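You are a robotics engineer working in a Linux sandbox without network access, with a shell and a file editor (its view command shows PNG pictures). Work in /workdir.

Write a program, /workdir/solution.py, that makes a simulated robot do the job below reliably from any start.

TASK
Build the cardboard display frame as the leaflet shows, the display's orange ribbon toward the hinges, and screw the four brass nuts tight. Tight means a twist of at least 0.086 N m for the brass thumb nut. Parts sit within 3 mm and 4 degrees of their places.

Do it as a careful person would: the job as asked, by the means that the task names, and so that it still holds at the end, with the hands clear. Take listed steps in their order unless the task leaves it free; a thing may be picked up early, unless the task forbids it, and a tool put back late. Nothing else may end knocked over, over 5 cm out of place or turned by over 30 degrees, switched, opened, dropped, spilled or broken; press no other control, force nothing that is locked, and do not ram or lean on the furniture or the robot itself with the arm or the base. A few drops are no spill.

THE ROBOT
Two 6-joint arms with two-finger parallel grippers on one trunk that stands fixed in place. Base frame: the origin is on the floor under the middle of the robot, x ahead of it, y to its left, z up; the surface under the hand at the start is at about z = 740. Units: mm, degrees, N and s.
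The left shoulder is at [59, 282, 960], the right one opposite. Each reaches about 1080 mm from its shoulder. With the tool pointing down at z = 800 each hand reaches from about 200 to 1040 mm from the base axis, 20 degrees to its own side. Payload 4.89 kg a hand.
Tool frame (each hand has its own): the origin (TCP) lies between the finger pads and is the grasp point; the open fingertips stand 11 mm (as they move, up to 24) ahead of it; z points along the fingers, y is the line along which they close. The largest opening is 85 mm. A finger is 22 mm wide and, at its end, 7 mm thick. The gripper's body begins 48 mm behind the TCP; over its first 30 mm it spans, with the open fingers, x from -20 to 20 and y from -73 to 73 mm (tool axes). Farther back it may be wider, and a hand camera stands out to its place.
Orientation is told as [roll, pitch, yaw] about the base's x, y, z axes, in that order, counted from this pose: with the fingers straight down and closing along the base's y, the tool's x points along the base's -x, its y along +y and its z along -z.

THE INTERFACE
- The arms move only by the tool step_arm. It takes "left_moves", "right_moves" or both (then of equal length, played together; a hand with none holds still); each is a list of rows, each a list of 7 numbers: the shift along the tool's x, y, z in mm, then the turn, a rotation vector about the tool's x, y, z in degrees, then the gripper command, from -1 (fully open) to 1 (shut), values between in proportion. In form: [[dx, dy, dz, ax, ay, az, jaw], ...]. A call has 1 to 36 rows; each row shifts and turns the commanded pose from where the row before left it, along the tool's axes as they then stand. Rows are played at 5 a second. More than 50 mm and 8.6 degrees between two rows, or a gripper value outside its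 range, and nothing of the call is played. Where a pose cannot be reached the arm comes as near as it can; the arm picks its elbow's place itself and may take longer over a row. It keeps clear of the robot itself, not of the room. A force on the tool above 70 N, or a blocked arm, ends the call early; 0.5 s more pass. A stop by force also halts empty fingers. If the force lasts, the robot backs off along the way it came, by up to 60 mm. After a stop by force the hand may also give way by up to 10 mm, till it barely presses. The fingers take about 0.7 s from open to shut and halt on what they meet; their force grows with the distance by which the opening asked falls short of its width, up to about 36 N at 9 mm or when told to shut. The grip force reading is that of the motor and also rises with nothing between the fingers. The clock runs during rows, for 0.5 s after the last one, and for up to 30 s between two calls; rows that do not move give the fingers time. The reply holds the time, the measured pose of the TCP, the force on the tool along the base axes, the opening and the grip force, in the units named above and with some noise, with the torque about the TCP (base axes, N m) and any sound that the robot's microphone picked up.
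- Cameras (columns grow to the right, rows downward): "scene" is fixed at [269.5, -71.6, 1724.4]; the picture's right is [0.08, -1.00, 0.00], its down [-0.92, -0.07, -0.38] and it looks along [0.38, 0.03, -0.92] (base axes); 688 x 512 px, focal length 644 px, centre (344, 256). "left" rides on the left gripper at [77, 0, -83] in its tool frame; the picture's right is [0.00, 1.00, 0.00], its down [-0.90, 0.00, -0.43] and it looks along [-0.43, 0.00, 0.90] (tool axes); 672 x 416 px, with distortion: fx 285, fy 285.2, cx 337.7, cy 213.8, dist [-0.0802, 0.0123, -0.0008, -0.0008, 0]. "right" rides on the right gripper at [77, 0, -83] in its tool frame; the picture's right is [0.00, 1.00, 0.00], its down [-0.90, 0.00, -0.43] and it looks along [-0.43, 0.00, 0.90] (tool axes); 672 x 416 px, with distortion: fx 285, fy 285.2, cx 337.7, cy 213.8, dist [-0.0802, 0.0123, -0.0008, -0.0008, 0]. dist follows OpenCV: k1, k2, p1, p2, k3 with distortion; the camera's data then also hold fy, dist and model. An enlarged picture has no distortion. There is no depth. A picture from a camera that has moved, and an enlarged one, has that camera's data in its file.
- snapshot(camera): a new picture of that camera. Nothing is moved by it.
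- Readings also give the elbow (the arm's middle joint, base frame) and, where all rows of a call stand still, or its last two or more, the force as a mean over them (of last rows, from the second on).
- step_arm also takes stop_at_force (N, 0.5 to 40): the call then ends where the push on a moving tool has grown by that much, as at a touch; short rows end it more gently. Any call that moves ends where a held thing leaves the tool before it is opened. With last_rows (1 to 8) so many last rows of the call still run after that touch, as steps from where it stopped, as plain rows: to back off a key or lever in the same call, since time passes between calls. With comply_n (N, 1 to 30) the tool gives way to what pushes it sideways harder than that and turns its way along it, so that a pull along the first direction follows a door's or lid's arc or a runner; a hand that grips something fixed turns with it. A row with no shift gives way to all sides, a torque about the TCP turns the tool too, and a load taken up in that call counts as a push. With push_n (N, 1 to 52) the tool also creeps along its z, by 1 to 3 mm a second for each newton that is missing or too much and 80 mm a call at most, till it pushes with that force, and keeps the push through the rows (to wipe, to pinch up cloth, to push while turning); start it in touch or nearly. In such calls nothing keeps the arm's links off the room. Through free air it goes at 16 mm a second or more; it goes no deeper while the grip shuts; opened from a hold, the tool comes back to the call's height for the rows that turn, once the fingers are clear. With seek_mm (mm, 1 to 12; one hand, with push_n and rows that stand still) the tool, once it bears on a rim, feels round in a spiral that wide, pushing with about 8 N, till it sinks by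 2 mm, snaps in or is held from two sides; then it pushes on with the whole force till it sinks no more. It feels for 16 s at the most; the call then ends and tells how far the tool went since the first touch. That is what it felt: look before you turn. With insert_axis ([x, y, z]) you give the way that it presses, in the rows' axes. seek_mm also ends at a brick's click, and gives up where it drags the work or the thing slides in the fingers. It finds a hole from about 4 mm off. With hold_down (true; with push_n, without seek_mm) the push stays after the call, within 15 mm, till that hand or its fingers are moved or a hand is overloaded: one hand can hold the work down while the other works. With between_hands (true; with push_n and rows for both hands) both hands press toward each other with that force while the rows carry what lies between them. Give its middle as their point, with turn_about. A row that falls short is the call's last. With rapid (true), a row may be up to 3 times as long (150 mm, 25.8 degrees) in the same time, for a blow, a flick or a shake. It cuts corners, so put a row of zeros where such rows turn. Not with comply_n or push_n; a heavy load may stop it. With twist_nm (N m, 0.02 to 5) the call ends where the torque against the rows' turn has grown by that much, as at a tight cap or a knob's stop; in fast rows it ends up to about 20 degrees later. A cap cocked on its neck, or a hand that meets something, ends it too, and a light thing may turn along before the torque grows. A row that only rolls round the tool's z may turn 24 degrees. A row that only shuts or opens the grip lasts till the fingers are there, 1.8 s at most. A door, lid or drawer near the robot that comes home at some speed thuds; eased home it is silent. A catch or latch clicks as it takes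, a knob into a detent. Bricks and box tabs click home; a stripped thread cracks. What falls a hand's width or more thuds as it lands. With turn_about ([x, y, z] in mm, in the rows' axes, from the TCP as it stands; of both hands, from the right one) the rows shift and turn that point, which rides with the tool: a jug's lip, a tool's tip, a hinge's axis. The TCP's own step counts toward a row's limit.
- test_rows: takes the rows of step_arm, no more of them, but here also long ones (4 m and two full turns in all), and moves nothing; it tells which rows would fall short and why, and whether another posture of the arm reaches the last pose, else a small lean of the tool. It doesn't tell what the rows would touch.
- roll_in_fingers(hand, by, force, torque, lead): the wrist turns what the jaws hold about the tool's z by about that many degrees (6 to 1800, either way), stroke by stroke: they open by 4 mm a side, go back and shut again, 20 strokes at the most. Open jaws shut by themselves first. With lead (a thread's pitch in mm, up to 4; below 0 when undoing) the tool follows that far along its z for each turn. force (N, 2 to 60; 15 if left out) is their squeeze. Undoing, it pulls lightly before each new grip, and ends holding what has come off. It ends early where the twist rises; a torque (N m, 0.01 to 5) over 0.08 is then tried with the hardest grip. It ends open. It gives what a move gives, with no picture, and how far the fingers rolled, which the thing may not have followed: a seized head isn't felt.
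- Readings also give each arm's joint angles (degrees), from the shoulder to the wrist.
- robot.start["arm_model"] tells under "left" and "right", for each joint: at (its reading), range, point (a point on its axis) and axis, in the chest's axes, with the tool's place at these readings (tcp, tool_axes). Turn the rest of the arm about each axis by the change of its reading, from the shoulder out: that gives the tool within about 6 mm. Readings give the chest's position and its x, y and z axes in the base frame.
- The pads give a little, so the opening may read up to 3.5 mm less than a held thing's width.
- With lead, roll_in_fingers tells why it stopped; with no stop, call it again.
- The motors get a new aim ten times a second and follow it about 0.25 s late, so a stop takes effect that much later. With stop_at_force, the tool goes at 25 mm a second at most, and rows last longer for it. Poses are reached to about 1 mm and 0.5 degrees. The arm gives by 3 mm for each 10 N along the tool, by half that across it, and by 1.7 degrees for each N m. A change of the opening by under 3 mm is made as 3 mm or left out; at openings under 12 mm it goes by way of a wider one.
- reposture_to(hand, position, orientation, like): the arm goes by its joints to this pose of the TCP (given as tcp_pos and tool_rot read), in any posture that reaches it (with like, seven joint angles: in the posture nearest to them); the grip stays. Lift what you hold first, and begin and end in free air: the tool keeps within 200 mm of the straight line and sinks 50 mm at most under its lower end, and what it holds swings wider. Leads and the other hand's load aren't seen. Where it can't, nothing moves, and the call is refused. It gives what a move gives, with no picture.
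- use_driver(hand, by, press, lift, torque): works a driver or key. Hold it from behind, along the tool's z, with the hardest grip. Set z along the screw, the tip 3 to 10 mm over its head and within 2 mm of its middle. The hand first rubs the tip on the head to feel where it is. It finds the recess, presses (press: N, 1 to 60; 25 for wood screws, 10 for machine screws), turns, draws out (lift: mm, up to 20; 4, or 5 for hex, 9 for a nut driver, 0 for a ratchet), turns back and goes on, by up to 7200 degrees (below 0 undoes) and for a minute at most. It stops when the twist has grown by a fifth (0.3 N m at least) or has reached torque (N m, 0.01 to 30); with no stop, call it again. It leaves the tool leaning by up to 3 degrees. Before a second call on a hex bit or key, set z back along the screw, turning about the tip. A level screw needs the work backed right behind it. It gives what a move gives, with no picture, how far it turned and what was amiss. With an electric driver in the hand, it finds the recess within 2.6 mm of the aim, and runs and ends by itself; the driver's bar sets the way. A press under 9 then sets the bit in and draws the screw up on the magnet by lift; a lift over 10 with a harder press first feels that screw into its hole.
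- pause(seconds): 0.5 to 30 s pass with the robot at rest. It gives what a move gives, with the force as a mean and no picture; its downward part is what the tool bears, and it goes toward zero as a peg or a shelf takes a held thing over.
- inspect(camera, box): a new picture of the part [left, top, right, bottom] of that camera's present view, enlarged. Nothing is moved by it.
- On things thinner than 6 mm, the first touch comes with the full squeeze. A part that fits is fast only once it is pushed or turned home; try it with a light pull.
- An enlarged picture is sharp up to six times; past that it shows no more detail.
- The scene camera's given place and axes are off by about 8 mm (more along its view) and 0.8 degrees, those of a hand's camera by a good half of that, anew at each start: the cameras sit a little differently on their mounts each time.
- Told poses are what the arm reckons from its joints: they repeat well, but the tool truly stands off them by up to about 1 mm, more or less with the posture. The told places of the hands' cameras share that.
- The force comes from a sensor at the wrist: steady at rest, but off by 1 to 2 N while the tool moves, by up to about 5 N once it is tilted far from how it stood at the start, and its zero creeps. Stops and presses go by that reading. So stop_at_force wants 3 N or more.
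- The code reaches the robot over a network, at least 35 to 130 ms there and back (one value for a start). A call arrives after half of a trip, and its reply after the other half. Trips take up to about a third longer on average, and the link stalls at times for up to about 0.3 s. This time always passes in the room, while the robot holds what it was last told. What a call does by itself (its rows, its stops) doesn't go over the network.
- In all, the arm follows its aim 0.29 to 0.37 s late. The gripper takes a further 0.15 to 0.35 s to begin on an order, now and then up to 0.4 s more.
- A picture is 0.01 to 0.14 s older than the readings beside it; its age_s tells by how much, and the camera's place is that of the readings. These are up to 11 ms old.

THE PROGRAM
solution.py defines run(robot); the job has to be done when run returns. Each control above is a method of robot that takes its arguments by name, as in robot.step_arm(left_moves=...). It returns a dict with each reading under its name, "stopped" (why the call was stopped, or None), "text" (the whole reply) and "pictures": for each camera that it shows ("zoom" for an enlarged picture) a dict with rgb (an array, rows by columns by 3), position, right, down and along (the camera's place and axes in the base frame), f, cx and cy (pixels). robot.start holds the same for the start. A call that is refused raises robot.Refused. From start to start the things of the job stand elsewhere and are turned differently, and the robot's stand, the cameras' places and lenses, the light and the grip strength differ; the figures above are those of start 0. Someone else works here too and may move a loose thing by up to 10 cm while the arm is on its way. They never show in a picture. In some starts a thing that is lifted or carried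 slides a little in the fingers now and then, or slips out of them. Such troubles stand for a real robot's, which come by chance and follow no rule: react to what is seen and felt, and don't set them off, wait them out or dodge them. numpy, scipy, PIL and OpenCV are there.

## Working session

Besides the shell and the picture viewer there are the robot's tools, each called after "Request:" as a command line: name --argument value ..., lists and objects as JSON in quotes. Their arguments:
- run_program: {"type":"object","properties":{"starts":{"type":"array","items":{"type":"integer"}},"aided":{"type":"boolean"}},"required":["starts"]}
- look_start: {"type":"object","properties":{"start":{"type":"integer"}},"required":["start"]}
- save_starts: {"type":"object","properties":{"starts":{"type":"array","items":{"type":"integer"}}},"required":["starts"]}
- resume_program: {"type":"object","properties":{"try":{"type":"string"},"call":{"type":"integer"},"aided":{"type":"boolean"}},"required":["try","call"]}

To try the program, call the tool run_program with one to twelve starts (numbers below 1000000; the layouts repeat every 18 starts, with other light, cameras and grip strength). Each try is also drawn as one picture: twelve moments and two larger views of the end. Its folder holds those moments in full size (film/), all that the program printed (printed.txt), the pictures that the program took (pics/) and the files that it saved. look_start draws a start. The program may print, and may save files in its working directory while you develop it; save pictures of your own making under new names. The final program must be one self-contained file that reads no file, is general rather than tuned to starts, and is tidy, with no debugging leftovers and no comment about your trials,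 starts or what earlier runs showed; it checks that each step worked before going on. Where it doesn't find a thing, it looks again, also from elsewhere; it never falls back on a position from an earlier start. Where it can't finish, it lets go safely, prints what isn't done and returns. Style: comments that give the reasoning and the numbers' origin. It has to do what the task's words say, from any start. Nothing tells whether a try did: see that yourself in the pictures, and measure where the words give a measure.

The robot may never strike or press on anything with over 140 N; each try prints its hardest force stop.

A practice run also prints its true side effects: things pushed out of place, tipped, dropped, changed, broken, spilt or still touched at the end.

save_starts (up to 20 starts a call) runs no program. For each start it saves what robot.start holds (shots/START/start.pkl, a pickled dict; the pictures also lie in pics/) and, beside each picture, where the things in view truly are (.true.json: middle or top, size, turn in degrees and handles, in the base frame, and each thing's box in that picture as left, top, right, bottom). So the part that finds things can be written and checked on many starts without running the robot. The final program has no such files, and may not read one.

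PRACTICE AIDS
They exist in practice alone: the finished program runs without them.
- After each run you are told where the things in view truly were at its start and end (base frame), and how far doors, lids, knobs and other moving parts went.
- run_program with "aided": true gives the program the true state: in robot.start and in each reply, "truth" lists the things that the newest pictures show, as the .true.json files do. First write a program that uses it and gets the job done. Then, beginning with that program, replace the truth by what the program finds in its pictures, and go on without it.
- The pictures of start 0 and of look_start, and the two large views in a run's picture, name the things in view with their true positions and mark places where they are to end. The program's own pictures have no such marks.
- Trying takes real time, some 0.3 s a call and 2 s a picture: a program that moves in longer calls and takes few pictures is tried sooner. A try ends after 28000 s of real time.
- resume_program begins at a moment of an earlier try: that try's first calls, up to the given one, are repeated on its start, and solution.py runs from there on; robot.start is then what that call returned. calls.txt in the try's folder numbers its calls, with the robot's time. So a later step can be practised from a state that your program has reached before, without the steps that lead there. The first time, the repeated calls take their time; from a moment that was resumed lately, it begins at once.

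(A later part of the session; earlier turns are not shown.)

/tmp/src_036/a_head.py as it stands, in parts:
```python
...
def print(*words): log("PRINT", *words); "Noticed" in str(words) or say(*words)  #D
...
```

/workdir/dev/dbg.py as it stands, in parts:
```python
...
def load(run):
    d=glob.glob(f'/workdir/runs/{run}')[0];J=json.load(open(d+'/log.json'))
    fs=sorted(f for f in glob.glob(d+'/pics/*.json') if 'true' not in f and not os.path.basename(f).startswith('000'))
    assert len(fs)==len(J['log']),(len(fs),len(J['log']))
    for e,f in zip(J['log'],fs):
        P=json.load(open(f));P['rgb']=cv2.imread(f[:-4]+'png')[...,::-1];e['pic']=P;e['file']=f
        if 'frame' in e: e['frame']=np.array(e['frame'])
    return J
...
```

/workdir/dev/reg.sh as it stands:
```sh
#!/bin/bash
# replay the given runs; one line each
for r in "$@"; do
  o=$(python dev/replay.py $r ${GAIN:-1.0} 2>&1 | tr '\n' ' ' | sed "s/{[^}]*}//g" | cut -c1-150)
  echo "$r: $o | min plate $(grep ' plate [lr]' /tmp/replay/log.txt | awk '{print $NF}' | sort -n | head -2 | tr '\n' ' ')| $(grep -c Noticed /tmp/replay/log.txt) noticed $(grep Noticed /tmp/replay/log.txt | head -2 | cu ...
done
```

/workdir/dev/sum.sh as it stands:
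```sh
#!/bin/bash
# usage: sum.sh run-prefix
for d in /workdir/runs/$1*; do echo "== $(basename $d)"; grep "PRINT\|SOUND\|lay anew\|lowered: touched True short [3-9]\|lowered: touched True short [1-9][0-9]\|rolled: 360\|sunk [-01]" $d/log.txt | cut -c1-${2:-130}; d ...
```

```bash
cd /workdir; for g in "[0.8,1,1.2]" "[1.15,1,0.8]" "[0.9,1.08,0.9]" "[1.08,0.9,1.08]" "[0.6,0.6,0.6]" "[1.25,1.25,1.25]"; do echo $g; GAIN=$g bash dev/reg.sh 036_start222 036_start224 036_start226; done 2>&1
```

```text
[0.8,1,1.2]
036_start222: The frame is built and its four nuts are tight. took 22 s  | min plate 0.48 0.48 | 0 noticed 
036_start224: The frame is built and its four nuts are tight. took 23 s  | min plate 0.50 0.50 | 0 noticed 
036_start226: The frame is built and its four nuts are tight. took 32 s  | min plate 0.50 0.51 | 0 noticed 
[1.15,1,0.8]
036_start222: The frame is built and its four nuts are tight. took 26 s  | min plate 0.49 0.49 | 0 noticed 
036_start224: The frame is built and its four nuts are tight. took 30 s  | min plate 0.50 0.51 | 0 noticed 
036_start226: diverged shot 76:  vs  at shot 75 of 223 took 15 s  | min plate 0.57 0.62 | 3 noticed 229/69 PRINT Noticed: the left hand did not get to [725.  25. 872.] (i 233/74 PRINT Noticed: the left hand did not get to [ 380.  450. 1000.] 
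[0.9,1.08,0.9]
036_start222: The frame is built and its four nuts are tight. took 24 s  | min plate 0.48 0.49 | 0 noticed 
036_start224: diverged shot 109:  vs  at shot 108 of 213 took 13 s  | min plate 0.50 0.56 | 0 noticed 
036_start226: The frame is built and its four nuts are tight. took 25 s  | min plate 0.50 0.51 | 0 noticed 
[1.08,0.9,1.08]
036_start222: The frame is built and its four nuts are tight. took 24 s  | min plate 0.49 0.49 | 0 noticed 
036_start224: The frame is built and its four nuts are tight. took 21 s  | min plate 0.50 0.50 | 0 noticed 
036_start226: diverged shot 76:  vs  at shot 75 of 223 took 11 s  | min plate 0.56 0.62 | 3 noticed 229/69 PRINT Noticed: the left hand did not get to [725.  25. 872.] (i 233/74 PRINT Noticed: the left hand did not get to [ 380.  450. 1000.] 
[0.6,0.6,0.6]
036_start222: The frame is built and its four nuts are tight. took 22 s  | min plate 0.48 0.48 | 0 noticed 
036_start224: diverged shot 109:  vs  at shot 108 of 213 took 13 s  | min plate 0.50 0.54 | 0 noticed 
036_start226: The frame is built and its four nuts are tight. took 25 s  | min plate 0.50 0.51 | 0 noticed 
[1.25,1.25,1.25]
036_start222: Not done: lay the brown spacer, lay the display, lay the white frame, lay the white frame, lay the green bezel, screw 4 of the nuts tight. took 7 s  | min plate 0.83 0.83 | 12 noticed 148/45 PRINT Noticed: the fingers closed to 85.1 mm, not on the brown  152/45 PRINT Noticed: the right hand did not get to [694. -17. 872.] ( 
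036_start224: diverged shot 109:  vs  at shot 108 of 213 took 11 s  | min plate 0.53 0.58 | 0 noticed 
036_start226: Not done: lay the brown spacer, lay the brown spacer, lay the display, lay the white frame, lay the white frame, lay the green bezel, screw 4 of the n | min plate | 12 noticed 84/25 PRINT Noticed: the right hand did not get to [ 380. -450. 1000.] 84/25 PRINT Noticed: the right hand did not get to [ 380. -450. 1000.] 
```

```bash
cd /workdir; for a in "036_start224 [0.6,0.6,0.6] 105" "036_start226 [1.15,1,0.8] 66" "036_start222 [1.25,1.25,1.25] 41" "036_start226 [1.25,1.25,1.25] 17"; do set -- $a; echo "== $a"; python dev/replay.py $1 $2 | cut -c1-200; awk -F'[/ ]' -v k=$3 '$2>=k' /tmp/replay/log.txt | head -9 | cut -c1-260; echo "-- orig"; awk -F'[/ ]' -v k=$3 '$2>=k' runs/$1/log.txt | head -9 | cut -c1-260; done
```

```text
== 036_start224 [0.6,0.6,0.6] 105
diverged shot 109: {'camera': 'left', 'box': [78, 53, 595, 373]} vs {'camera': 'left', 'box': [36, 44, 638, 416]} at shot 108 of 213
took 12 s
322/106    joint [653.95 -45.85 746.23] yaw -45.14 tilt 0.00 share 0.58
322/106 plate left [653.96 -45.17 746.22] yaw -45.35 tilt 0.01 share 0.58
325/107 sighted green bezel [616.79 156.86 755.31] yaw 129.97 tilt 0.08
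328/108       follow share 0.89
328/108    over left [616.79 156.62 755.11] yaw 129.99 tilt 0.05 grasp [-0.    0.    5.73] yaw -0.00 tilt 180.00
-- orig
322/106    joint [653.97 -45.84 746.24] yaw -45.13 tilt 0.01 share 0.59
322/106 plate left [653.95 -45.17 746.24] yaw -45.35 tilt 0.01 share 0.59
325/107 sighted green bezel [616.79 156.86 755.34] yaw 129.97 tilt 0.09
328/108       follow share 0.90
328/108    over left [616.78 156.62 755.13] yaw 129.99 tilt 0.05 grasp [-0.    0.    5.73] yaw -0.00 tilt 180.00
337/109       follow share 0.79
337/109    held [-0.07 -0.14  6.1 ] yaw 0.01 tilt 179.70 w 78.0 18.9 sharp-rough [0. 0. 0.] [0. 0. 0.]
341/110    near studs [ 0.06 -0.11  0.  ] share 0.84
343/111       follow share 0.77
== 036_start226 [1.15,1,0.8] 66
diverged shot 76: {'camera': 'left', 'box': [111, 28, 559, 305]} vs {'camera': 'left', 'box': [278, 230, 390, 300]} at shot 75 of 223
took 11 s
216/66    near studs [-0.11  0.36  0.  ] share 0.94
218/67       follow share 0.93
218/69    held [ 0.57  0.06 14.58] yaw 179.96 tilt 179.66 w 48.1 17.3 sharp-rough [-0.14 -0.04  0.21] [-0.07 -0.   -0.03]
222/69    hover [[0.3, 0.33], [0.31, 0.33], [0.3, 0.3], [0.31, 0.3]]
223/69    lowered: touched False short 9.6 entered 16.9 [[-0.05, 0.4], [-0.04, 0.4], [-0.05, 0.37], [-0.04, 0.37]]
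223/69    stop left 225.2 stopped in row 4 (left hand): the force on the tool changed by as much as was asked; the commanded pose now li [0.6 0.1 1.3]
229/69 PRINT Noticed: the left hand did not get to [725.  25. 872.] (it fell short).
229/69 TROUBLE in check
231/72    outline shares [np.float64(0.92), np.float64(0.92)]
-- orig
216/66    near studs [-0.11  0.36  0.  ] share 0.92
218/67       follow share 0.93
218/69    held [ 0.57  0.07 14.58] yaw 179.96 tilt 179.66 w 48.1 17.3 sharp-rough [-0.15 -0.04  0.22] [-0.06  0.   -0.03]
223/69    hover [[-0.06, 0.41], [-0.05, 0.41], [-0.06, 0.37], [-0.05, 0.37]]
223/69    stop left 225.2 stopped in row 4 (left hand): the force on the tool changed by as much as was asked; the commanded pose now li [0.6 0.1 1.3]
225/69    lowered: touched True short 0.8 entered 25.7 [[0.15, 0.34], [0.16, 0.34], [0.15, 0.3], [0.16, 0.3]]
231/72    outline shares [np.float64(0.93), np.float64(0.93)]
231/74    joint [724.73  24.92 746.71] yaw -45.13 tilt 0.01 share 0.66
231/74 plate left [724.64  24.98 746.71] yaw -45.13 tilt 0.01 share 0.66
== 036_start222 [1.25,1.25,1.25] 41
Not done: lay the brown spacer, lay the display, lay the white frame, lay the white frame, lay the green bezel, screw 4 of the nuts tight.
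took 7 s
137/41    outline shares [np.float64(0.92), np.float64(0.93)]
137/43    joint [694.21 -16.85 747.44] yaw -52.34 tilt 0.00 share 0.83
137/43 plate right [694.18 -16.87 747.44] yaw -52.35 tilt 0.01 share 0.83
140/44 sighted brown spacer [ 851.56 -109.05  756.07] yaw 134.45 tilt 0.10
143/45       follow share 0.96
143/45    over right [ 851.51 -108.72  756.08] yaw 134.47 tilt 0.08 grasp [-0.    0.    5.73] yaw -0.00 tilt 180.00
148/45 PRINT Noticed: the fingers closed to 85.1 mm, not on the brown spacer.
148/45 TROUBLE in bring
152/45 PRINT Noticed: the right hand did not get to [694. -17. 872.] (it fell short).
-- orig
137/41    outline shares [np.float64(0.86), np.float64(0.86)]
137/43    joint [694.2  -16.85 747.49] yaw -52.35 tilt 0.00 share 0.83
137/43 plate right [694.18 -16.87 747.49] yaw -52.35 tilt 0.01 share 0.83
140/44 sighted brown spacer [ 851.55 -109.04  756.19] yaw 134.43 tilt 0.08
143/45       follow share 0.96
143/45    over right [ 851.51 -108.73  756.16] yaw 134.46 tilt 0.09 grasp [-0.    0.    5.73] yaw -0.00 tilt 180.00
153/46       follow share 0.87
153/46    held [-0.09  0.05  5.06] yaw -0.18 tilt 179.75 w 78.1 16.2 sharp-rough [0. 0. 0.] [0. 0. 0.]
157/47    near studs [0.24 0.21 0.  ] share 1.00
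== 036_start226 [1.25,1.25,1.25] 17
Not done: lay the brown spacer, lay the brown spacer, lay the display, lay the white frame, lay the white frame, lay the green bezel, screw 4 of the nuts tight.
took 6 s
44/17 calibrated left brown spacer 8 [  3.32   5.27 -10.57] [-0.07 -0.26  0.05] [538.96  88.3  755.46] yaw 136.52 tilt 0.06 [(202, 0.24), (202, 0.04), (169, 0.08), (196, 0.16), (178, 0.14), (193, 0.12), (202, 0.14), (193, 0.17)]
81/25 calibrated right brown spacer 8 [-5.88 -3.06  3.31] [ 0.2  -0.05 -0.06] [539.11  88.42 756.24] yaw 136.46 tilt 0.10 [(202, 0.12), (202, 0.15), (197, 0.11), (199, 0.04), (198, 0.14), (202, 0.1), (202, 0.1), (202, 0.06)]
84/25 PRINT Noticed: the right hand did not get to [ 380. -450. 1000.] (it fell short).
84/25 TROUBLE in bring
84/25 PRINT Noticed: the right hand did not get to [ 380. -450. 1000.] (it fell short).
84/25 TROUBLE in check
84/25 PRINT Noticed: the right hand did not get to [ 380. -450. 1000.] (it fell short).
84/25 TROUBLE in check
84/25 PRINT Noticed: the right hand did not get to [ 380. -450. 1000.] (it fell short).
-- orig
44/17 calibrated left brown spacer 8 [  3.34   5.28 -10.55] [-0.06 -0.27  0.05] [538.96  88.3  755.45] yaw 136.52 tilt 0.06 [(202, 0.2), (202, 0.04), (176, 0.08), (195, 0.17), (182, 0.15), (193, 0.12), (202, 0.15), (193, 0.13)]
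81/25 calibrated right brown spacer 8 [-5.89 -3.07  3.31] [ 0.2  -0.05 -0.06] [539.11  88.42 756.24] yaw 136.46 tilt 0.10 [(202, 0.13), (202, 0.15), (197, 0.11), (199, 0.05), (198, 0.14), (202, 0.1), (202, 0.09), (202, 0.06)]
85/26    outline shares [np.float64(0.46), np.float64(0.76)]
85/28    joint [725.12  24.33 746.17] yaw -45.09 tilt 0.00 share 0.71
85/28 plate right [724.81  24.91 746.18] yaw -45.08 tilt 0.00 share 0.71
89/29 sighted brown spacer [890.01 -82.46 756.14] yaw 127.94 tilt 0.21
92/30       follow share 0.91
92/30    over right [889.66 -82.72 755.92] yaw 127.94 tilt 0.14 grasp [-0.    0.    5.73] yaw -0.00 tilt 180.00
101/31       follow share 0.80
```

Request:
run_program --starts '[228,229,230,231,232,233,217,225]'

```text
start 228: the program ran to its end; ended at 1020 s after 690 calls; force stops 0; side effects: none; picture: runs/037_start228/film.png
truly, at the start (base frame, mm): oak back plate middle [656.0, 16.0, 756.0], turned -43.0 degrees; brown spacer sheet middle [474.0, 84.0, 754.0], turned -43.0 degrees; brown spacer sheet middle [873.0, 0.0, 754.0], turned -41.0 degrees; white frame sheet middle [803.0, -85.0, 754.0], turned -42.0 degrees; white frame sheet middle [551.0, 162.0, 754.0], turned -44.0 degrees; green bezel sheet middle [668.0, 215.0, 753.0], turned -36.0 degrees; display panel middle [735.0, 140.0, 747.0], turned -41.0 degrees; brass thumb nut middle [683.0, -210.0, 746.0], turned -168.0 degrees; brass thumb nut middle [764.0, -193.0, 746.0], turned 86.0 degrees; brass thumb nut middle [522.0, -117.0, 746.0], turned -45.0 degrees; brass thumb nut middle [661.0, -138.0, 746.0], turned 111.0 degrees; sheet rest middle [551.0, 162.0, 746.0], turned -45.0 degrees; frame leaflet middle [909.0, 242.0, 873.0], turned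 -46.0 degrees; peg strip middle [587.0, -42.0, 747.0], turned -45.0 degrees; mailer left inner wall middle [874.0, -273.0, 741.0], turned to 0.0 degrees (shut 90.0, open 0.0); mailer left wall top middle [898.0, -297.0, 741.0], turned to 0.0 degrees (shut 90.0, open 0.0)
truly, at the end (base frame, mm): oak back plate middle [659.0, 17.0, 756.0], turned -42.0 degrees; brown spacer sheet middle [654.0, 12.0, 752.0], turned -42.0 degrees; brown spacer sheet middle [654.0, 12.0, 749.0], turned -42.0 degrees; white frame sheet middle [654.0, 11.0, 759.0], turned -42.0 degrees; white frame sheet middle [654.0, 11.0, 756.0], turned -42.0 degrees; green bezel sheet middle [654.0, 11.0, 763.0], turned -42.0 degrees; display panel middle [654.0, 12.0, 754.0], turned -42.0 degrees; brass thumb nut middle [725.0, -11.0, 771.0], turned -32.0 degrees; brass thumb nut middle [582.0, 34.0, 771.0], turned -81.0 degrees; brass thumb nut middle [683.0, -57.0, 771.0], turned 53.0 degrees; brass thumb nut middle [624.0, 80.0, 771.0], turned -126.0 degrees; sheet rest middle [552.0, 162.0, 746.0], turned -45.0 degrees
truly, parts that move: mailer left inner wall turns from 90 (shut) to 0 (open) degrees: 0 at the start, 0 to 0 on the way, 0 at the end; mailer left wall top turns from 90 (shut) to 0 (open) degrees: 0 at the start, 0 to 0 on the way, 0 at the end; mailer left outer wall turns from 90 (shut) to 0 (open) degrees: -0 at the start, -0 to -0 on the way, -0 at the end
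The frame is built and its four nuts are tight.

start 229: the program ran to its end; ended at 1051 s after 700 calls; force stops 0; side effects: none; picture: runs/037_start229/film.png
truly, at the start (base frame, mm): oak back plate middle [640.0, 12.0, 756.0], turned -38.0 degrees; brown spacer sheet middle [415.0, 56.0, 754.0], turned -47.0 degrees; brown spacer sheet middle [805.0, -87.0, 754.0], turned -40.0 degrees; white frame sheet middle [735.0, -172.0, 754.0], turned -41.0 degrees; white frame sheet middle [497.0, 129.0, 754.0], turned -47.0 degrees; green bezel sheet middle [579.0, 202.0, 754.0], turned -48.0 degrees; display panel middle [709.0, 105.0, 747.0], turned -51.0 degrees; brass thumb nut middle [616.0, -264.0, 746.0], turned -35.0 degrees; brass thumb nut middle [861.0, 5.0, 746.0], turned 4.0 degrees; brass thumb nut middle [425.0, -69.0, 746.0], turned 144.0 degrees; brass thumb nut middle [491.0, -140.0, 746.0], turned 29.0 degrees; sheet rest middle [497.0, 129.0, 746.0], turned -48.0 degrees; peg strip middle [552.0, -78.0, 747.0], turned -45.0 degrees; sheet rest middle [770.0, -130.0, 746.0], turned -39.0 degrees; mailer left inner wall middle [839.0, -308.0, 741.0], turned to 0.0 degrees (shut 90.0, open 0.0); mailer left wall top middle [863.0, -332.0, 741.0], turned to 0.0 degrees (shut 90.0, open 0.0)
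truly, at the end (base frame, mm): oak back plate middle [644.0, 10.0, 756.0], turned -40.0 degrees; brown spacer sheet middle [639.0, 3.0, 749.0], turned -40.0 degrees; brown spacer sheet middle [639.0, 4.0, 752.0], turned -40.0 degrees; white frame sheet middle [639.0, 3.0, 756.0], turned -40.0 degrees; white frame sheet middle [639.0, 3.0, 759.0], turned -40.0 degrees; green bezel sheet middle [639.0, 3.0, 763.0], turned -40.0 degrees; display panel middle [639.0, 4.0, 754.0], turned -40.0 degrees; brass thumb nut middle [606.0, 71.0, 771.0], turned 107.0 degrees; brass thumb nut middle [671.0, -64.0, 771.0], turned 106.0 degrees; brass thumb nut middle [566.0, 23.0, 771.0], turned -104.0 degrees; brass thumb nut middle [711.0, -16.0, 771.0], turned -159.0 degrees; door middle [440.0, 864.0, 999.0], turned to 0.0 degrees (shut 0.0, open 100.0); sheet rest middle [497.0, 129.0, 746.0], turned -48.0 degrees
truly, parts that move: mailer left inner wall turns from 90 (shut) to 0 (open) degrees: 0 at the start, 0 to 0 on the way, 0 at the end; mailer left wall top turns from 90 (shut) to 0 (open) degrees: 0 at the start, 0 to 0 on the way, 0 at the end; mailer left front ear turns from 90 (shut) to 0 (open) degrees: -0 at the start, -0 to -0 on the way, -0 at the end; door turns from 0 (shut) to 100 (open) degrees: 0 at the start, 0 to 0 on the way, 0 at the end; mailer left lid wing turns from 90 (shut) to 0 (open) degrees: 0 at the start, 0 to 0 on the way, 0 at the end
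The frame is built and its four nuts are tight.

start 230: the program ran to its end; ended at 1015 s after 670 calls; force stops 0; side effects: none; picture: runs/037_start230/film.png
truly, at the start (base frame, mm): oak back plate middle [655.0, -30.0, 756.0], turned -51.0 degrees; brown spacer sheet middle [435.0, 7.0, 754.0], turned -44.0 degrees; brown spacer sheet middle [821.0, -137.0, 754.0], turned -49.0 degrees; white frame sheet middle [739.0, -210.0, 754.0], turned -50.0 degrees; white frame sheet middle [513.0, 84.0, 754.0], turned -44.0 degrees; green bezel sheet middle [592.0, 161.0, 754.0], turned -45.0 degrees; display panel middle [737.0, 56.0, 747.0], turned 114.0 degrees; brass thumb nut middle [616.0, -148.0, 754.0], turned -151.0 degrees; brass thumb nut middle [843.0, -58.0, 746.0], turned -10.0 degrees; brass thumb nut middle [527.0, -182.0, 746.0], turned -36.0 degrees; brass thumb nut middle [614.0, -220.0, 746.0], turned -128.0 degrees; sheet rest middle [513.0, 84.0, 746.0], turned -45.0 degrees; sheet rest middle [780.0, -173.0, 746.0], turned -48.0 degrees; peg strip middle [587.0, -113.0, 747.0], turned -45.0 degrees; frame leaflet middle [955.0, 109.0, 873.0], turned -52.0 degrees; mailer left inner wall middle [874.0, -344.0, 741.0], turned to 0.0 degrees (shut 90.0, open 0.0)
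truly, at the end (base frame, mm): oak back plate middle [657.0, -31.0, 756.0], turned -53.0 degrees; brown spacer sheet middle [651.0, -36.0, 752.0], turned -53.0 degrees; brown spacer sheet middle [651.0, -35.0, 749.0], turned -53.0 degrees; white frame sheet middle [651.0, -36.0, 756.0], turned -53.0 degrees; white frame sheet middle [651.0, -36.0, 759.0], turned -53.0 degrees; green bezel sheet middle [651.0, -36.0, 763.0], turned -53.0 degrees; display panel middle [651.0, -35.0, 754.0], turned -53.0 degrees; brass thumb nut middle [716.0, -71.0, 771.0], turned -94.0 degrees; brass thumb nut middle [634.0, 37.0, 771.0], turned 71.0 degrees; brass thumb nut middle [584.0, 0.0, 771.0], turned 93.0 degrees; brass thumb nut middle [667.0, -108.0, 771.0], turned -23.0 degrees; door middle [475.0, 829.0, 999.0], turned to 0.0 degrees (shut 0.0, open 100.0)
truly, parts that move: mailer left inner wall turns from 90 (shut) to 0 (open) degrees: 0 at the start, 0 to 0 on the way, 0 at the end; door turns from 0 (shut) to 100 (open) degrees: 0 at the start, 0 to 0 on the way, 0 at the end; mailer left wall top turns from 90 (shut) to 0 (open) degrees: 0 at the start, 0 to 0 on the way, 0 at the end
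The frame is built and its four nuts are tight.

start 231: the program ran to its end; ended at 1116 s after 721 calls; force stops 0; side effects: none; picture: runs/037_start231/film.png
truly, at the start (base frame, mm): oak back plate middle [745.0, 35.0, 756.0], turned -47.0 degrees; brown spacer sheet middle [519.0, 87.0, 754.0], turned -49.0 degrees; brown spacer sheet middle [890.0, -85.0, 754.0], turned -42.0 degrees; white frame sheet middle [817.0, -168.0, 754.0], turned -43.0 degrees; white frame sheet middle [605.0, 156.0, 754.0], turned -50.0 degrees; green bezel sheet middle [802.0, 180.0, 753.0], turned 135.0 degrees; display panel middle [880.0, 85.0, 747.0], turned 138.0 degrees; brass thumb nut middle [756.0, -205.0, 746.0], turned -118.0 degrees; brass thumb nut middle [568.0, -83.0, 746.0], turned 72.0 degrees; brass thumb nut middle [637.0, -110.0, 746.0], turned -112.0 degrees; brass thumb nut middle [652.0, -88.0, 746.0], turned -174.0 degrees; peg strip middle [659.0, -37.0, 747.0], turned -43.0 degrees; sheet rest middle [605.0, 156.0, 746.0], turned -51.0 degrees; frame leaflet middle [959.0, 267.0, 873.0], turned -46.0 degrees; sheet rest middle [853.0, -126.0, 746.0], turned -41.0 degrees
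truly, at the end (base frame, mm): oak back plate middle [746.0, 33.0, 756.0], turned -49.0 degrees; brown spacer sheet middle [740.0, 27.0, 749.0], turned -49.0 degrees; brown spacer sheet middle [740.0, 27.0, 752.0], turned -49.0 degrees; white frame sheet middle [740.0, 27.0, 759.0], turned -49.0 degrees; white frame sheet middle [740.0, 27.0, 756.0], turned -49.0 degrees; green bezel sheet middle [740.0, 27.0, 763.0], turned 131.0 degrees; display panel middle [740.0, 27.0, 754.0], turned -49.0 degrees; brass thumb nut middle [718.0, 99.0, 771.0], turned 58.0 degrees; brass thumb nut middle [672.0, 59.0, 771.0], turned -127.0 degrees; brass thumb nut middle [761.0, -44.0, 771.0], turned 74.0 degrees; brass thumb nut middle [808.0, -4.0, 771.0], turned -106.0 degrees; sheet rest middle [605.0, 156.0, 746.0], turned -51.0 degrees
truly, parts that move: mailer left inner wall turns from 90 (shut) to 0 (open) degrees: 0 at the start, 0 to 0 on the way, 0 at the end; mailer left wall top turns from 90 (shut) to 0 (open) degrees: 0 at the start, 0 to 0 on the way, 0 at the end
The frame is built and its four nuts are tight.

start 232: the program ran to its end; ended at 2444 s after 1188 calls; force stops 0; side effects: none; picture: runs/037_start232/film.png
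truly, at the start (base frame, mm): oak back plate middle [629.0, 11.0, 756.0], turned -46.0 degrees; brown spacer sheet middle [429.0, 59.0, 754.0], turned -45.0 degrees; brown spacer sheet middle [755.0, -136.0, 754.0], turned -51.0 degrees; white frame sheet middle [670.0, -206.0, 754.0], turned -52.0 degrees; white frame sheet middle [509.0, 135.0, 754.0], turned -45.0 degrees; green bezel sheet middle [588.0, 211.0, 754.0], turned -46.0 degrees; display panel middle [764.0, 66.0, 747.0], turned -38.0 degrees; brass thumb nut middle [413.0, -28.0, 746.0], turned -114.0 degrees; brass thumb nut middle [489.0, -89.0, 746.0], turned -112.0 degrees; brass thumb nut middle [835.0, -58.0, 746.0], turned 152.0 degrees; brass thumb nut middle [519.0, 1.0, 746.0], turned -152.0 degrees; frame leaflet middle [804.0, 238.0, 873.0], turned -45.0 degrees; peg strip middle [552.0, -78.0, 747.0], turned -45.0 degrees; sheet rest middle [712.0, -171.0, 746.0], turned -50.0 degrees; sheet rest middle [509.0, 135.0, 746.0], turned -46.0 degrees; mailer left inner wall middle [839.0, -308.0, 741.0], turned to 0.0 degrees (shut 90.0, open 0.0)
truly, at the end (base frame, mm): oak back plate middle [628.0, 4.0, 756.0], turned -57.0 degrees; brown spacer sheet middle [622.0, -1.0, 752.0], turned -57.0 degrees; brown spacer sheet middle [622.0, -1.0, 749.0], turned -57.0 degrees; white frame sheet middle [622.0, -1.0, 759.0], turned -57.0 degrees; white frame sheet middle [622.0, -1.0, 756.0], turned -57.0 degrees; green bezel sheet middle [622.0, -1.0, 763.0], turned -57.0 degrees; display panel middle [622.0, -1.0, 754.0], turned -57.0 degrees; brass thumb nut middle [559.0, 40.0, 771.0], turned -64.0 degrees; brass thumb nut middle [685.0, -41.0, 771.0], turned -10.0 degrees; brass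 thumb nut middle [611.0, 74.0, 771.0], turned -174.0 degrees; brass thumb nut middle [632.0, -74.0, 771.0], turned -132.0 degrees; door middle [440.0, 864.0, 999.0], turned to 0.0 degrees (shut 0.0, open 100.0); sheet rest middle [509.0, 135.0, 746.0], turned -46.0 degrees
truly, parts that move: mailer left inner wall turns from 90 (shut) to 0 (open) degrees: 0 at the start, 0 to 0 on the way, 0 at the end; door turns from 0 (shut) to 100 (open) degrees: 0 at the start, 0 to 0 on the way, 0 at the end; mailer left wall top turns from 90 (shut) to 0 (open) degrees: 0 at the start, 0 to 0 on the way, 0 at the end; mailer left outer wall turns from 90 (shut) to 0 (open) degrees: -0 at the start, -0 to -0 on the way, -0 at the end; mailer left lid wing turns from 90 (shut) to 0 (open) degrees: 0 at the start, 0 to 0 on the way, 0 at the end
The frame is built and its four nuts are tight.

start 233: the program ran to its end; ended at 1083 s after 694 calls; force stops 0; side effects: none; picture: runs/037_start233/film.png
truly, at the start (base frame, mm): oak back plate middle [686.0, 42.0, 756.0], turned -44.0 degrees; brown spacer sheet middle [488.0, 120.0, 754.0], turned -44.0 degrees; brown spacer sheet middle [874.0, -31.0, 754.0], turned -44.0 degrees; white frame sheet middle [799.0, -111.0, 754.0], turned -45.0 degrees; white frame sheet middle [566.0, 198.0, 754.0], turned -44.0 degrees; green bezel sheet middle [643.0, 276.0, 754.0], turned -45.0 degrees; display panel middle [751.0, 128.0, 747.0], turned -38.0 degrees; brass thumb nut middle [823.0, 143.0, 746.0], turned -87.0 degrees; brass thumb nut middle [543.0, 10.0, 746.0], turned 136.0 degrees; brass thumb nut middle [576.0, -109.0, 746.0], turned 145.0 degrees; brass thumb nut middle [692.0,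 -113.0, 746.0], turned -139.0 degrees; sheet rest middle [566.0, 198.0, 746.0], turned -45.0 degrees; mailer left inner wall middle [909.0, -238.0, 741.0], turned to 0.0 degrees (shut 90.0, open 0.0); mailer left front ear middle [904.0, -355.0, 741.0], turned to -0.0 degrees (shut 90.0, open 0.0); sheet rest middle [837.0, -71.0, 746.0], turned -43.0 degrees; mailer left wall top middle [933.0, -262.0, 741.0], turned to 0.0 degrees (shut 90.0, open 0.0)
truly, at the end (base frame, mm): oak back plate middle [687.0, 40.0, 756.0], turned -46.0 degrees; brown spacer sheet middle [682.0, 35.0, 749.0], turned -46.0 degrees; brown spacer sheet middle [682.0, 35.0, 752.0], turned -46.0 degrees; white frame sheet middle [682.0, 34.0, 756.0], turned -46.0 degrees; white frame sheet middle [682.0, 35.0, 759.0], turned -46.0 degrees; green bezel sheet middle [681.0, 34.0, 763.0], turned -46.0 degrees; display panel middle [682.0, 34.0, 754.0], turned -46.0 degrees; brass thumb nut middle [706.0, -36.0, 771.0], turned 6.0 degrees; brass thumb nut middle [656.0, 105.0, 771.0], turned -147.0 degrees; brass thumb nut middle [611.0, 62.0, 771.0], turned -106.0 degrees; brass thumb nut middle [751.0, 8.0, 771.0], turned -74.0 degrees; sheet rest middle [566.0, 198.0, 746.0], turned -45.0 degrees
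truly, parts that move: mailer left inner wall turns from 90 (shut) to 0 (open) degrees: 0 at the start, 0 to 0 on the way, 0 at the end; mailer left front ear turns from 90 (shut) to 0 (open) degrees: -0 at the start, -0 to -0 on the way, -0 at the end; mailer left wall top turns from 90 (shut) to 0 (open) degrees: 0 at the start, 0 to 0 on the way, 0 at the end; mailer left outer wall turns from 90 (shut) to 0 (open) degrees: -0 at the start, -0 to -0 on the way, -0 at the end
The frame is built and its four nuts are tight.

start 217: the program ran to its end; ended at 1057 s after 712 calls; force stops 0; side effects: none; picture: runs/037_start217/film.png
truly, at the start (base frame, mm): oak back plate middle [665.0, 36.0, 756.0], turned -28.0 degrees; brown spacer sheet middle [453.0, 85.0, 754.0], turned -44.0 degrees; brown spacer sheet middle [781.0, -123.0, 754.0], turned -39.0 degrees; white frame sheet middle [713.0, -210.0, 754.0], turned -40.0 degrees; white frame sheet middle [530.0, 163.0, 754.0], turned -44.0 degrees; green bezel sheet middle [608.0, 240.0, 754.0], turned -45.0 degrees; display panel middle [855.0, 46.0, 747.0], turned 139.0 degrees; brass thumb nut middle [735.0, 103.0, 746.0], turned 146.0 degrees; brass thumb nut middle [578.0, -82.0, 746.0], turned 42.0 degrees; brass thumb nut middle [521.0, -76.0, 746.0], turned -151.0 degrees; brass thumb nut middle [726.0, 165.0, 746.0], turned -103.0 degrees; frame leaflet middle [885.0, 243.0, 873.0], turned -42.0 degrees; peg strip middle [587.0, -42.0, 747.0], turned -45.0 degrees; sheet rest middle [530.0, 163.0, 746.0], turned -45.0 degrees; sheet rest middle [747.0, -166.0, 746.0], turned -38.0 degrees; mailer left inner wall middle [874.0, -273.0, 741.0], turned to 0.0 degrees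 (shut 90.0, open 0.0)
truly, at the end (base frame, mm): oak back plate middle [665.0, 37.0, 756.0], turned -30.0 degrees; brown spacer sheet middle [661.0, 30.0, 749.0], turned -30.0 degrees; brown spacer sheet middle [662.0, 29.0, 752.0], turned -30.0 degrees; white frame sheet middle [662.0, 29.0, 756.0], turned -30.0 degrees; white frame sheet middle [662.0, 29.0, 759.0], turned -30.0 degrees; green bezel sheet middle [662.0, 30.0, 763.0], turned -30.0 degrees; display panel middle [661.0, 30.0, 754.0], turned -30.0 degrees; brass thumb nut middle [736.0, 22.0, 771.0], turned -105.0 degrees; brass thumb nut middle [587.0, 37.0, 771.0], turned 176.0 degrees; brass thumb nut middle [618.0, 91.0, 771.0], turned -43.0 degrees; brass thumb nut middle [704.0, -31.0, 771.0], turned -30.0 degrees; sheet rest middle [530.0, 163.0, 746.0], turned -45.0 degrees
truly, parts that move: mailer left inner wall turns from 90 (shut) to 0 (open) degrees: 0 at the start, 0 to 0 on the way, 0 at the end; mailer left wall top turns from 90 (shut) to 0 (open) degrees: 0 at the start, 0 to 0 on the way, 0 at the end; mailer left outer wall turns from 90 (shut) to 0 (open) degrees: -0 at the start, -0 to -0 on the way, -0 at the end
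The white frame lies amiss on the stack.
The white frame lies amiss on the stack.
The frame is built and its four nuts are tight.

start 225: the program ran to its end; ended at 996 s after 683 calls; force stops 0; side effects: none; picture: runs/037_start225/film.png
truly, at the start (base frame, mm): oak back plate middle [693.0, 137.0, 756.0], turned -36.0 degrees; brown spacer sheet middle [457.0, 163.0, 754.0], turned -44.0 degrees; brown spacer sheet middle [854.0, 38.0, 754.0], turned -44.0 degrees; white frame sheet middle [780.0, -43.0, 754.0], turned -45.0 degrees; white frame sheet middle [535.0, 241.0, 754.0], turned -44.0 degrees; green bezel sheet middle [692.0, 305.0, 753.0], turned -42.0 degrees; display panel middle [773.0, 224.0, 747.0], turned -39.0 degrees; brass thumb nut middle [663.0, -36.0, 746.0], turned 137.0 degrees; brass thumb nut middle [695.0, -81.0, 746.0], turned 115.0 degrees; brass thumb nut middle [613.0, -28.0, 746.0], turned -48.0 degrees; brass thumb nut middle [545.0, 30.0, 746.0], turned 164.0 degrees; sheet rest middle [535.0, 241.0, 746.0], turned -45.0 degrees; peg strip middle [622.0, 64.0, 747.0], turned -45.0 degrees; sheet rest middle [817.0, -3.0, 746.0], turned -43.0 degrees
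truly, at the end (base frame, mm): oak back plate middle [696.0, 135.0, 756.0], turned -37.0 degrees; brown spacer sheet middle [692.0, 129.0, 752.0], turned -37.0 degrees; brown spacer sheet middle [692.0, 129.0, 749.0], turned -37.0 degrees; white frame sheet middle [692.0, 129.0, 756.0], turned -37.0 degrees; white frame sheet middle [692.0, 129.0, 759.0], turned -37.0 degrees; green bezel sheet middle [692.0, 129.0, 763.0], turned -37.0 degrees; display panel middle [692.0, 129.0, 754.0], turned -37.0 degrees; brass thumb nut middle [764.0, 112.0, 771.0], turned -100.0 degrees; brass thumb nut middle [656.0, 195.0, 771.0], turned -133.0 degrees; brass thumb nut middle [618.0, 146.0, 771.0], turned 79.0 degrees; brass thumb nut middle [726.0, 63.0, 771.0], turned -106.0 degrees; sheet rest middle [535.0, 241.0, 746.0], turned -45.0 degrees
truly, parts that move: mailer left inner wall turns from 90 (shut) to 0 (open) degrees: 0 at the start, 0 to 0 on the way, 0 at the end; mailer left wall top turns from 90 (shut) to 0 (open) degrees: 0 at the start, 0 to 0 on the way, 0 at the end
The frame is built and its four nuts are tight.
```

```bash
cd /workdir; bash dev/sum.sh 037 | cut -c1-200
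```

```text
== 037_start217
292/93 PRINT Noticed: the white frame is not in the hand as it was.
301/96 PRINT The white frame lies amiss on the stack.
312/98 PRINT Noticed: the white frame is not in the hand as it was.
328/101 PRINT The white frame lies amiss on the stack.
1057/231 PRINT The frame is built and its four nuts are tight.
== 037_start225
206/68 PRINT Noticed: stopped in row 8 (left hand): the held thing left the tool; the commanded pose is now the measured one.
996/222 PRINT The frame is built and its four nuts are tight.
== 037_start228
1020/220 PRINT The frame is built and its four nuts are tight.
== 037_start229
218/71    lowered: touched True short 3.2 entered 23.3 [[0.27, 0.38], [0.24, 0.38], [0.27, 0.46], [0.24, 0.46]]
1051/222 PRINT The frame is built and its four nuts are tight.
== 037_start230
1015/216 PRINT The frame is built and its four nuts are tight.
== 037_start231
507/161    lay anew [603.96 -44.01 764.75] yaw -90.00 tilt 130.00 nut [604.01 -64.21 752.06] yaw 7.70 tilt 103.01
542/170    lay anew [602.83 -43.01 764.59] yaw -89.58 tilt 130.00 nut [602.95 -60.65 750.  ] yaw -0.06 tilt 14.79
1116/232 PRINT The frame is built and its four nuts are tight.
== 037_start232
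158/50    lowered: touched True short 15.2 entered 2.3 [[-1.01, 0.02], [-1.05, 0.02], [-1.01, 0.11], [-1.05, 0.11]]
228/80    lowered: touched True short 4.6 entered 21.9 [[0.39, -0.03], [0.55, -0.03], [0.39, -0.43], [0.55, -0.43]]
230/80 PRINT Noticed: the display does not go down into its place.
484/174 PRINT Noticed: no nut lies where one seemed to be.
862/238    final ['fingers rolled: 360.0', 'strokes: 6']
920/242    final ['fingers rolled: 360.0', 'strokes: 4']
1116/254    final ['fingers rolled: 360.0', 'strokes: 4']
1179/258    final ['fingers rolled: 360.0', 'strokes: 4']
1253/262    final ['fingers rolled: 360.0', 'strokes: 6']
1323/266    final ['fingers rolled: 360.0', 'strokes: 6']
1326/266 PRINT Noticed: a nut does not come tight.
1557/293    final ['fingers rolled: 360.0', 'strokes: 5']
1607/297    final ['fingers rolled: 360.0', 'strokes: 3']
1660/301    final ['fingers rolled: 360.0', 'strokes: 3']
1722/305    final ['fingers rolled: 360.0', 'strokes: 4']
1725/305 PRINT Noticed: a nut does not come tight.
1850/321    final ['fingers rolled: 360.0', 'strokes: 8']
1901/325    final ['fingers rolled: 360.0', 'strokes: 3']
2084/337    final ['fingers rolled: 360.0', 'strokes: 3']
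2145/341    final ['fingers rolled: 360.0', 'strokes: 4']
2211/345    final ['fingers rolled: 360.0', 'strokes: 5']
2274/349    final ['fingers rolled: 360.0', 'strokes: 4']
2277/349 PRINT Noticed: a nut does not come tight.
2378/365    final ['fingers rolled: 360.0', 'strokes: 6']
2444/373 PRINT The frame is built and its four nuts are tight.
== 037_start233
570/170 PRINT Noticed: no nut lies where one seemed to be.
1083/229 PRINT The frame is built and its four nuts are tight.
```

```bash
cd /workdir; awk -F'[/ ]' '$1>=690 && $1<=1330' runs/037_start232/log.txt | grep -v "outline\|joint" | cut -c1-190 | head -120
```

```text
693/228    nut held [ 0.43 -0.04 20.24] yaw -119.69 tilt 178.17 share 0.89 was [ 0.37  0.   20.11] free [-1.19 -0.05 22.36] yaw -119.68 tilt 177.65 w 15.6 20.8
699/229    near studs [0.25 0.69 0.  ] share 1.00
699/230    nut held [ 0.36  0.01 20.23] yaw -119.70 tilt 179.56 share 0.83 was [ 0.43 -0.04 20.24] free [ 0.47  0.01 20.09] yaw -119.70 tilt 179.18 w 15.6 20.4
700/230    stop right 701.7 stopped in row 4 (right hand): the force on the tool changed by as much as was asked; the commanded pose now l [ 0.4 -1.3  0.8]
702/230    on stud 0 touched True sunk 3.06 [-0.17  0.43] [ 0.4 -1.3  0.8]
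705/230    stroke 0 [693.4 -25.  796.6] [ 0.  -1.   3.7] [0.09 0.06 0.01] 15.6
718/230    stroke 1 [694.1 -24.9 796.4] [ 2.8 -0.6  2.7] [0.06 0.07 0.02] 16.0
724/231    nut on stud 0 [-0.3   0.96 29.35] yaw 46.43 tilt 1.89 share 0.92 off expected [ 0.02 -0.22  0.4 ]
733/234 plate right [625.24   3.43 746.75] yaw -47.45 tilt 0.00 share 0.64
736/234    stop left 739.5 stopped in row 13 (left hand): the force on the tool changed by as much as was asked; the commanded pose now l [-1.2  0.4  1.4]
740/234 holder left True [571.5  63.8 784.5] yaw -137.70 tilt 134.70 vs [570.33  63.24 786.9 ] yaw -137.45 tilt 135.00
743/237 plate right [625.18   3.47 746.39] yaw -47.54 tilt 0.00 share 0.60
746/238    nut on stud 0 [-0.31  0.26 29.  ] yaw 47.54 tilt 2.23 share 0.96 off expected [-0.02  0.41  2.  ]
758/238    stroke 0 [693.3 -26.  794.5] [ 1.2 -3.1  0.5] [0.07 0.09 0.  ] 15.6
771/238    stroke 1 [693.4 -26.3 794.3] [ 0.6 -3.9  2.8] [ 0.17 -0.02  0.  ] 15.6
783/238    stroke 2 [694.1 -25.5 794.8] [ 1.7 -0.8  2.9] [ 0.12  0.15 -0.01] 16.0
795/238    stroke 3 [693.1 -25.8 793.1] [ 1.3 -2.9  0.6] [ 0.    0.02 -0.02] 15.6
804/238    stop right 808.1 stopped in row 14 (right hand): the torque grew by the amount asked; the commanded pose is now the measured on [ 1.7 -1.4  0.1]
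808/238    stroke 4 [693.7 -25.5 793. ] [ 1.7 -1.4  0.1] [ 0.15  0.09 -0.11] 15.6
862/238    final ['fingers rolled: 360.0', 'strokes: 6']
868/241 plate right [624.27   2.28 746.82] yaw -48.77 tilt 0.00 share 0.59
871/242    nut on stud 0 [-0.04  0.52 26.31] yaw 48.78 tilt 2.12 share 0.83 off expected [ 0.36  0.37 -0.69]
879/242    stop right 880.3 stopped in row 4 (right hand): the torque grew by the amount asked; the commanded pose is now the measured one [ 0.4 -0.2  0.4]
880/242    stroke 0 [692.3 -27.9 793.7] [ 0.4 -0.2  0.4] [ 0.09  0.01 -0.03] 15.6
920/242    final ['fingers rolled: 360.0', 'strokes: 4']
931/245 plate right [623.11   1.05 746.67] yaw -49.99 tilt 0.00 share 0.59
934/246    nut on stud 0 [-0.04  0.64 26.55] yaw 49.99 tilt 1.93 share 0.87 off expected [ 0.46  0.44 -0.45]
943/246    stop right 944.0 stopped in row 4 (right hand): the torque grew by the amount asked; the commanded pose is now the measured one [ 1.3 -0.2  0.6]
944/246    stroke 0 [691.  -30.6 793.6] [ 1.3 -0.2  0.6] [0.09 0.17 0.02] 15.6
949/246    stop right 987.8 the twist at the wrist rose to the torque asked for [ 0.9 -0.6  0.1]
988/246    final ['fingers rolled: 244.0', 'strokes: 5', 'stopped: the twist at the wrist rose to the torque asked for']
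996/249 plate right [622.8    1.   747.07] yaw -50.47 tilt 0.00 share 0.60
999/250    nut on stud 0 [ 0.1   0.47 26.  ] yaw 50.48 tilt 2.30 share 0.89 off expected [ 0.43  0.22 -1.  ]
1001/253 plate right [622.79   0.93 746.58] yaw -50.44 tilt 0.00 share 0.58
1004/254    nut on stud 1 [-0.35  0.59 28.65] yaw 50.46 tilt 1.81 share 0.94 off expected [0.23 0.65 1.65]
1017/254    stroke 0 [642.9 -70.2 795.1] [ 1.2 -0.7  3.2] [0.07 0.13 0.  ] 15.6
1030/254    stroke 1 [642.3 -70.7 795.8] [ 1.4 -3.1  3.9] [ 0.09  0.04 -0.01] 16.0
1042/254    stroke 2 [643.7 -69.3 793. ] [ 1.3 -3.8  2.6] [ 0.02  0.18 -0.01] 15.6
1056/254    stroke 3 [642.  -70.7 793. ] [ 1.  -5.   2.8] [-0.01  0.2  -0.01] 15.6
1068/254    stroke 4 [642.5 -69.9 792.2] [ 1.8 -0.6  0.6] [0.03 0.2  0.1 ] 15.6
1076/254    stop right 1077.7 stopped in row 3 (right hand): the torque grew by the amount asked; the commanded pose is now the measured one [ 0.5 -1.2  0.5]
1078/254    stroke 5 [643.  -69.8 792.2] [ 0.5 -1.2  0.5] [ 0.21  0.07 -0.03] 15.6
1116/254    final ['fingers rolled: 360.0', 'strokes: 4']
1127/257 plate right [622.59   1.03 746.96] yaw -50.69 tilt 0.00 share 0.60
1130/258    nut on stud 1 [ 0.05  0.59 25.82] yaw 50.70 tilt 1.45 share 0.88 off expected [ 0.49  0.34 -1.18]
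1138/258    stop right 1139.8 stopped in row 4 (right hand): the torque grew by the amount asked; the commanded pose is now the measured one [ 1.  -0.3  0.2]
1140/258    stroke 0 [641.4 -70.5 794.2] [ 1.  -0.3  0.2] [ 0.08  0.13 -0.04] 16.0
1179/258    final ['fingers rolled: 360.0', 'strokes: 4']
1189/261 plate right [621.58   0.29 747.  ] yaw -51.75 tilt 0.00 share 0.59
1192/262    nut on stud 1 [-0.05  0.4  25.71] yaw 51.75 tilt 1.28 share 0.87 off expected [ 0.28  0.29 -1.29]
1200/262    stop right 1201.0 stopped in row 3 (right hand): the torque grew by the amount asked; the commanded pose is now the measured one [ 1.  -0.4  0.4]
1201/262    stroke 0 [639.1 -71.8 793. ] [ 1.  -0.4  0.4] [0.08 0.18 0.02] 15.6
1253/262    final ['fingers rolled: 360.0', 'strokes: 6']
1260/265 plate right [620.94  -0.2  746.71] yaw -52.32 tilt 0.00 share 0.59
1263/266    nut on stud 1 [-0.07  0.26 26.32] yaw 52.34 tilt 1.49 share 0.88 off expected [ 0.16  0.22 -0.68]
1272/266    stop right 1273.0 stopped in row 4 (right hand): the torque grew by the amount asked; the commanded pose is now the measured one [1.1 0.2 0.2]
1273/266    stroke 0 [637.5 -73.  793.6] [1.1 0.2 0.2] [0.06 0.11 0.04] 15.6
1323/266    final ['fingers rolled: 360.0', 'strokes: 6']
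1326/266 PRINT Noticed: a nut does not come tight.
1326/266 TROUBLE in tighten_end
```

```bash
cd /workdir; python - <<'E'
import pickle
rec=[]
with open('runs/037_start232/replies.pkl','rb') as f:
    try:
        while 1: rec.append(pickle.load(f))
    except EOFError: pass
for i,(n,a,r) in enumerate(rec):
    if n=='roll_in_fingers':
        h=a['hand'];print(i,r['t'],h,r['stopped'],r[h+'_wrist_torque'],r[h+'_wrist_force'],r[h+'_grip_width'],[l for l in r['text'].split('\n') if l.startswith(('fingers','strokes'))])
for i,(n,a,r) in enumerate(rec):
    if n=='roll_in_fingers': print(r['text']);break
E
```

```text
651 861.9 right None [0.09, 0.04, -0.02] [0.0, -0.4, 0.3] 24.9 ['fingers rolled: 360.0', 'strokes: 6']
669 920.0 right None [0.08, 0.05, -0.01] [0.2, -0.5, 0.2] 24.9 ['fingers rolled: 360.0', 'strokes: 4']
688 987.8 right the twist at the wrist rose to the torque asked for [0.07, 0.15, -0.02] [0.9, -0.6, 0.1] 24.9 ['fingers rolled: 244.0', 'strokes: 5']
735 1116.4 right None [-0.02, 0.12, -0.03] [0.7, 0.1, 0.3] 25.3 ['fingers rolled: 360.0', 'strokes: 4']
753 1178.7 right None [0.04, 0.17, -0.02] [0.9, -0.3, 0.6] 24.9 ['fingers rolled: 360.0', 'strokes: 4']
771 1253.2 right None [0.03, 0.17, -0.03] [1.0, -0.3, 0.4] 24.9 ['fingers rolled: 360.0', 'strokes: 6']
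790 1322.8 right None [0.06, 0.19, -0.02] [1.0, -0.3, 0.1] 24.9 ['fingers rolled: 360.0', 'strokes: 6']
830 1412.6 right the twist at the wrist rose to the torque asked for [0.06, 0.0, -0.03] [-0.3, -0.4, 0.2] 24.9 ['fingers rolled: 239.0', 'strokes: 5']
883 1556.6 left None [0.2, 0.04, -0.01] [0.4, -1.4, 0.1] 25.3 ['fingers rolled: 360.0', 'strokes: 5']
902 1607.0 left None [0.11, 0.04, -0.01] [0.2, -0.8, -0.5] 24.9 ['fingers rolled: 360.0', 'strokes: 3']
921 1660.2 left None [0.1, -0.01, 0.0] [0.0, -0.6, 0.2] 24.9 ['fingers rolled: 360.0', 'strokes: 3']
939 1721.7 left None [0.19, 0.09, 0.0] [0.7, -1.2, 0.1] 24.9 ['fingers rolled: 360.0', 'strokes: 4']
980 1849.9 left None [0.26, -0.03, -0.02] [-0.1, -1.7, 0.3] 25.3 ['fingers rolled: 360.0', 'strokes: 8']
999 1900.7 left None [0.19, -0.07, -0.02] [-0.4, -1.2, 0.2] 25.3 ['fingers rolled: 360.0', 'strokes: 3']
1017 1973.8 left the twist at the wrist rose to the torque asked for [0.22, 0.0, -0.01] [0.0, -1.5, 0.5] 24.9 ['fingers rolled: 298.0', 'strokes: 5']
1059 2083.5 left None [0.21, -0.12, 0.0] [-0.8, -1.5, 0.6] 25.3 ['fingers rolled: 360.0', 'strokes: 3']
1078 2145.2 left None [0.16, -0.07, -0.01] [-0.4, -1.1, 0.5] 25.3 ['fingers rolled: 360.0', 'strokes: 4']
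1097 2211.2 left None [0.27, -0.12, 0.01] [-0.8, -1.7, 0.8] 24.9 ['fingers rolled: 360.0', 'strokes: 5']
1115 2274.3 left None [0.21, -0.05, 0.01] [-0.3, -1.3, 1.0] 24.9 ['fingers rolled: 360.0', 'strokes: 4']
1156 2378.1 left None [0.27, 0.0, 0.01] [0.1, -1.8, 1.2] 25.3 ['fingers rolled: 360.0', 'strokes: 6']
1175 2424.6 left the twist at the wrist rose to the torque asked for [0.16, -0.11, 0.0] [-0.7, -0.9, 1.4] 24.9 ['fingers rolled: 66.0', 'strokes: 2']
t: 861.9
left_tcp_pos: [571.7, 63.9, 784.7]
left_tool_rot: [-45.7, -0.1, 42.2]
left_wrist_force: [-1.4, 0.2, 10.4]
left_mean force: [-1.1, 0.22, 10.78]
left_still pressing with: 10
left_wrist_torque: [-0.14, -0.19, 0.09]
left_grip_width: 0.0
left_grip_force: 17.6
left_joint angles: [12.9, 42.3, 0.0, 126.9, 209.3, 65.9, 64.0]
left_elbow: [337.0, 348.9, 1273.9]
right_tcp_pos: [692.8, -26.0, 794.2]
right_tool_rot: [0.3, -0.4, 71.0]
right_wrist_force: [0.0, -0.4, 0.3]
right_mean force: [0.66, -0.59, 0.09]
right_wrist_torque: [0.09, 0.04, -0.02]
right_grip_width: 24.9
right_grip_force: 0.1
right_joint angles: [21.4, 46.3, 0.0, 77.5, 123.8, 89.4, -49.6]
right_elbow: [343.0, -301.2, 1253.9]
chest position: [-0.2, -0.2, 960.0]
chest axes: [[1.0, 0.0, 0.0002], [0.0, 1.0, 0.0], [-0.0002, 0.0, 1.0]]
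fingers rolled: 360.0
strokes: 6
```

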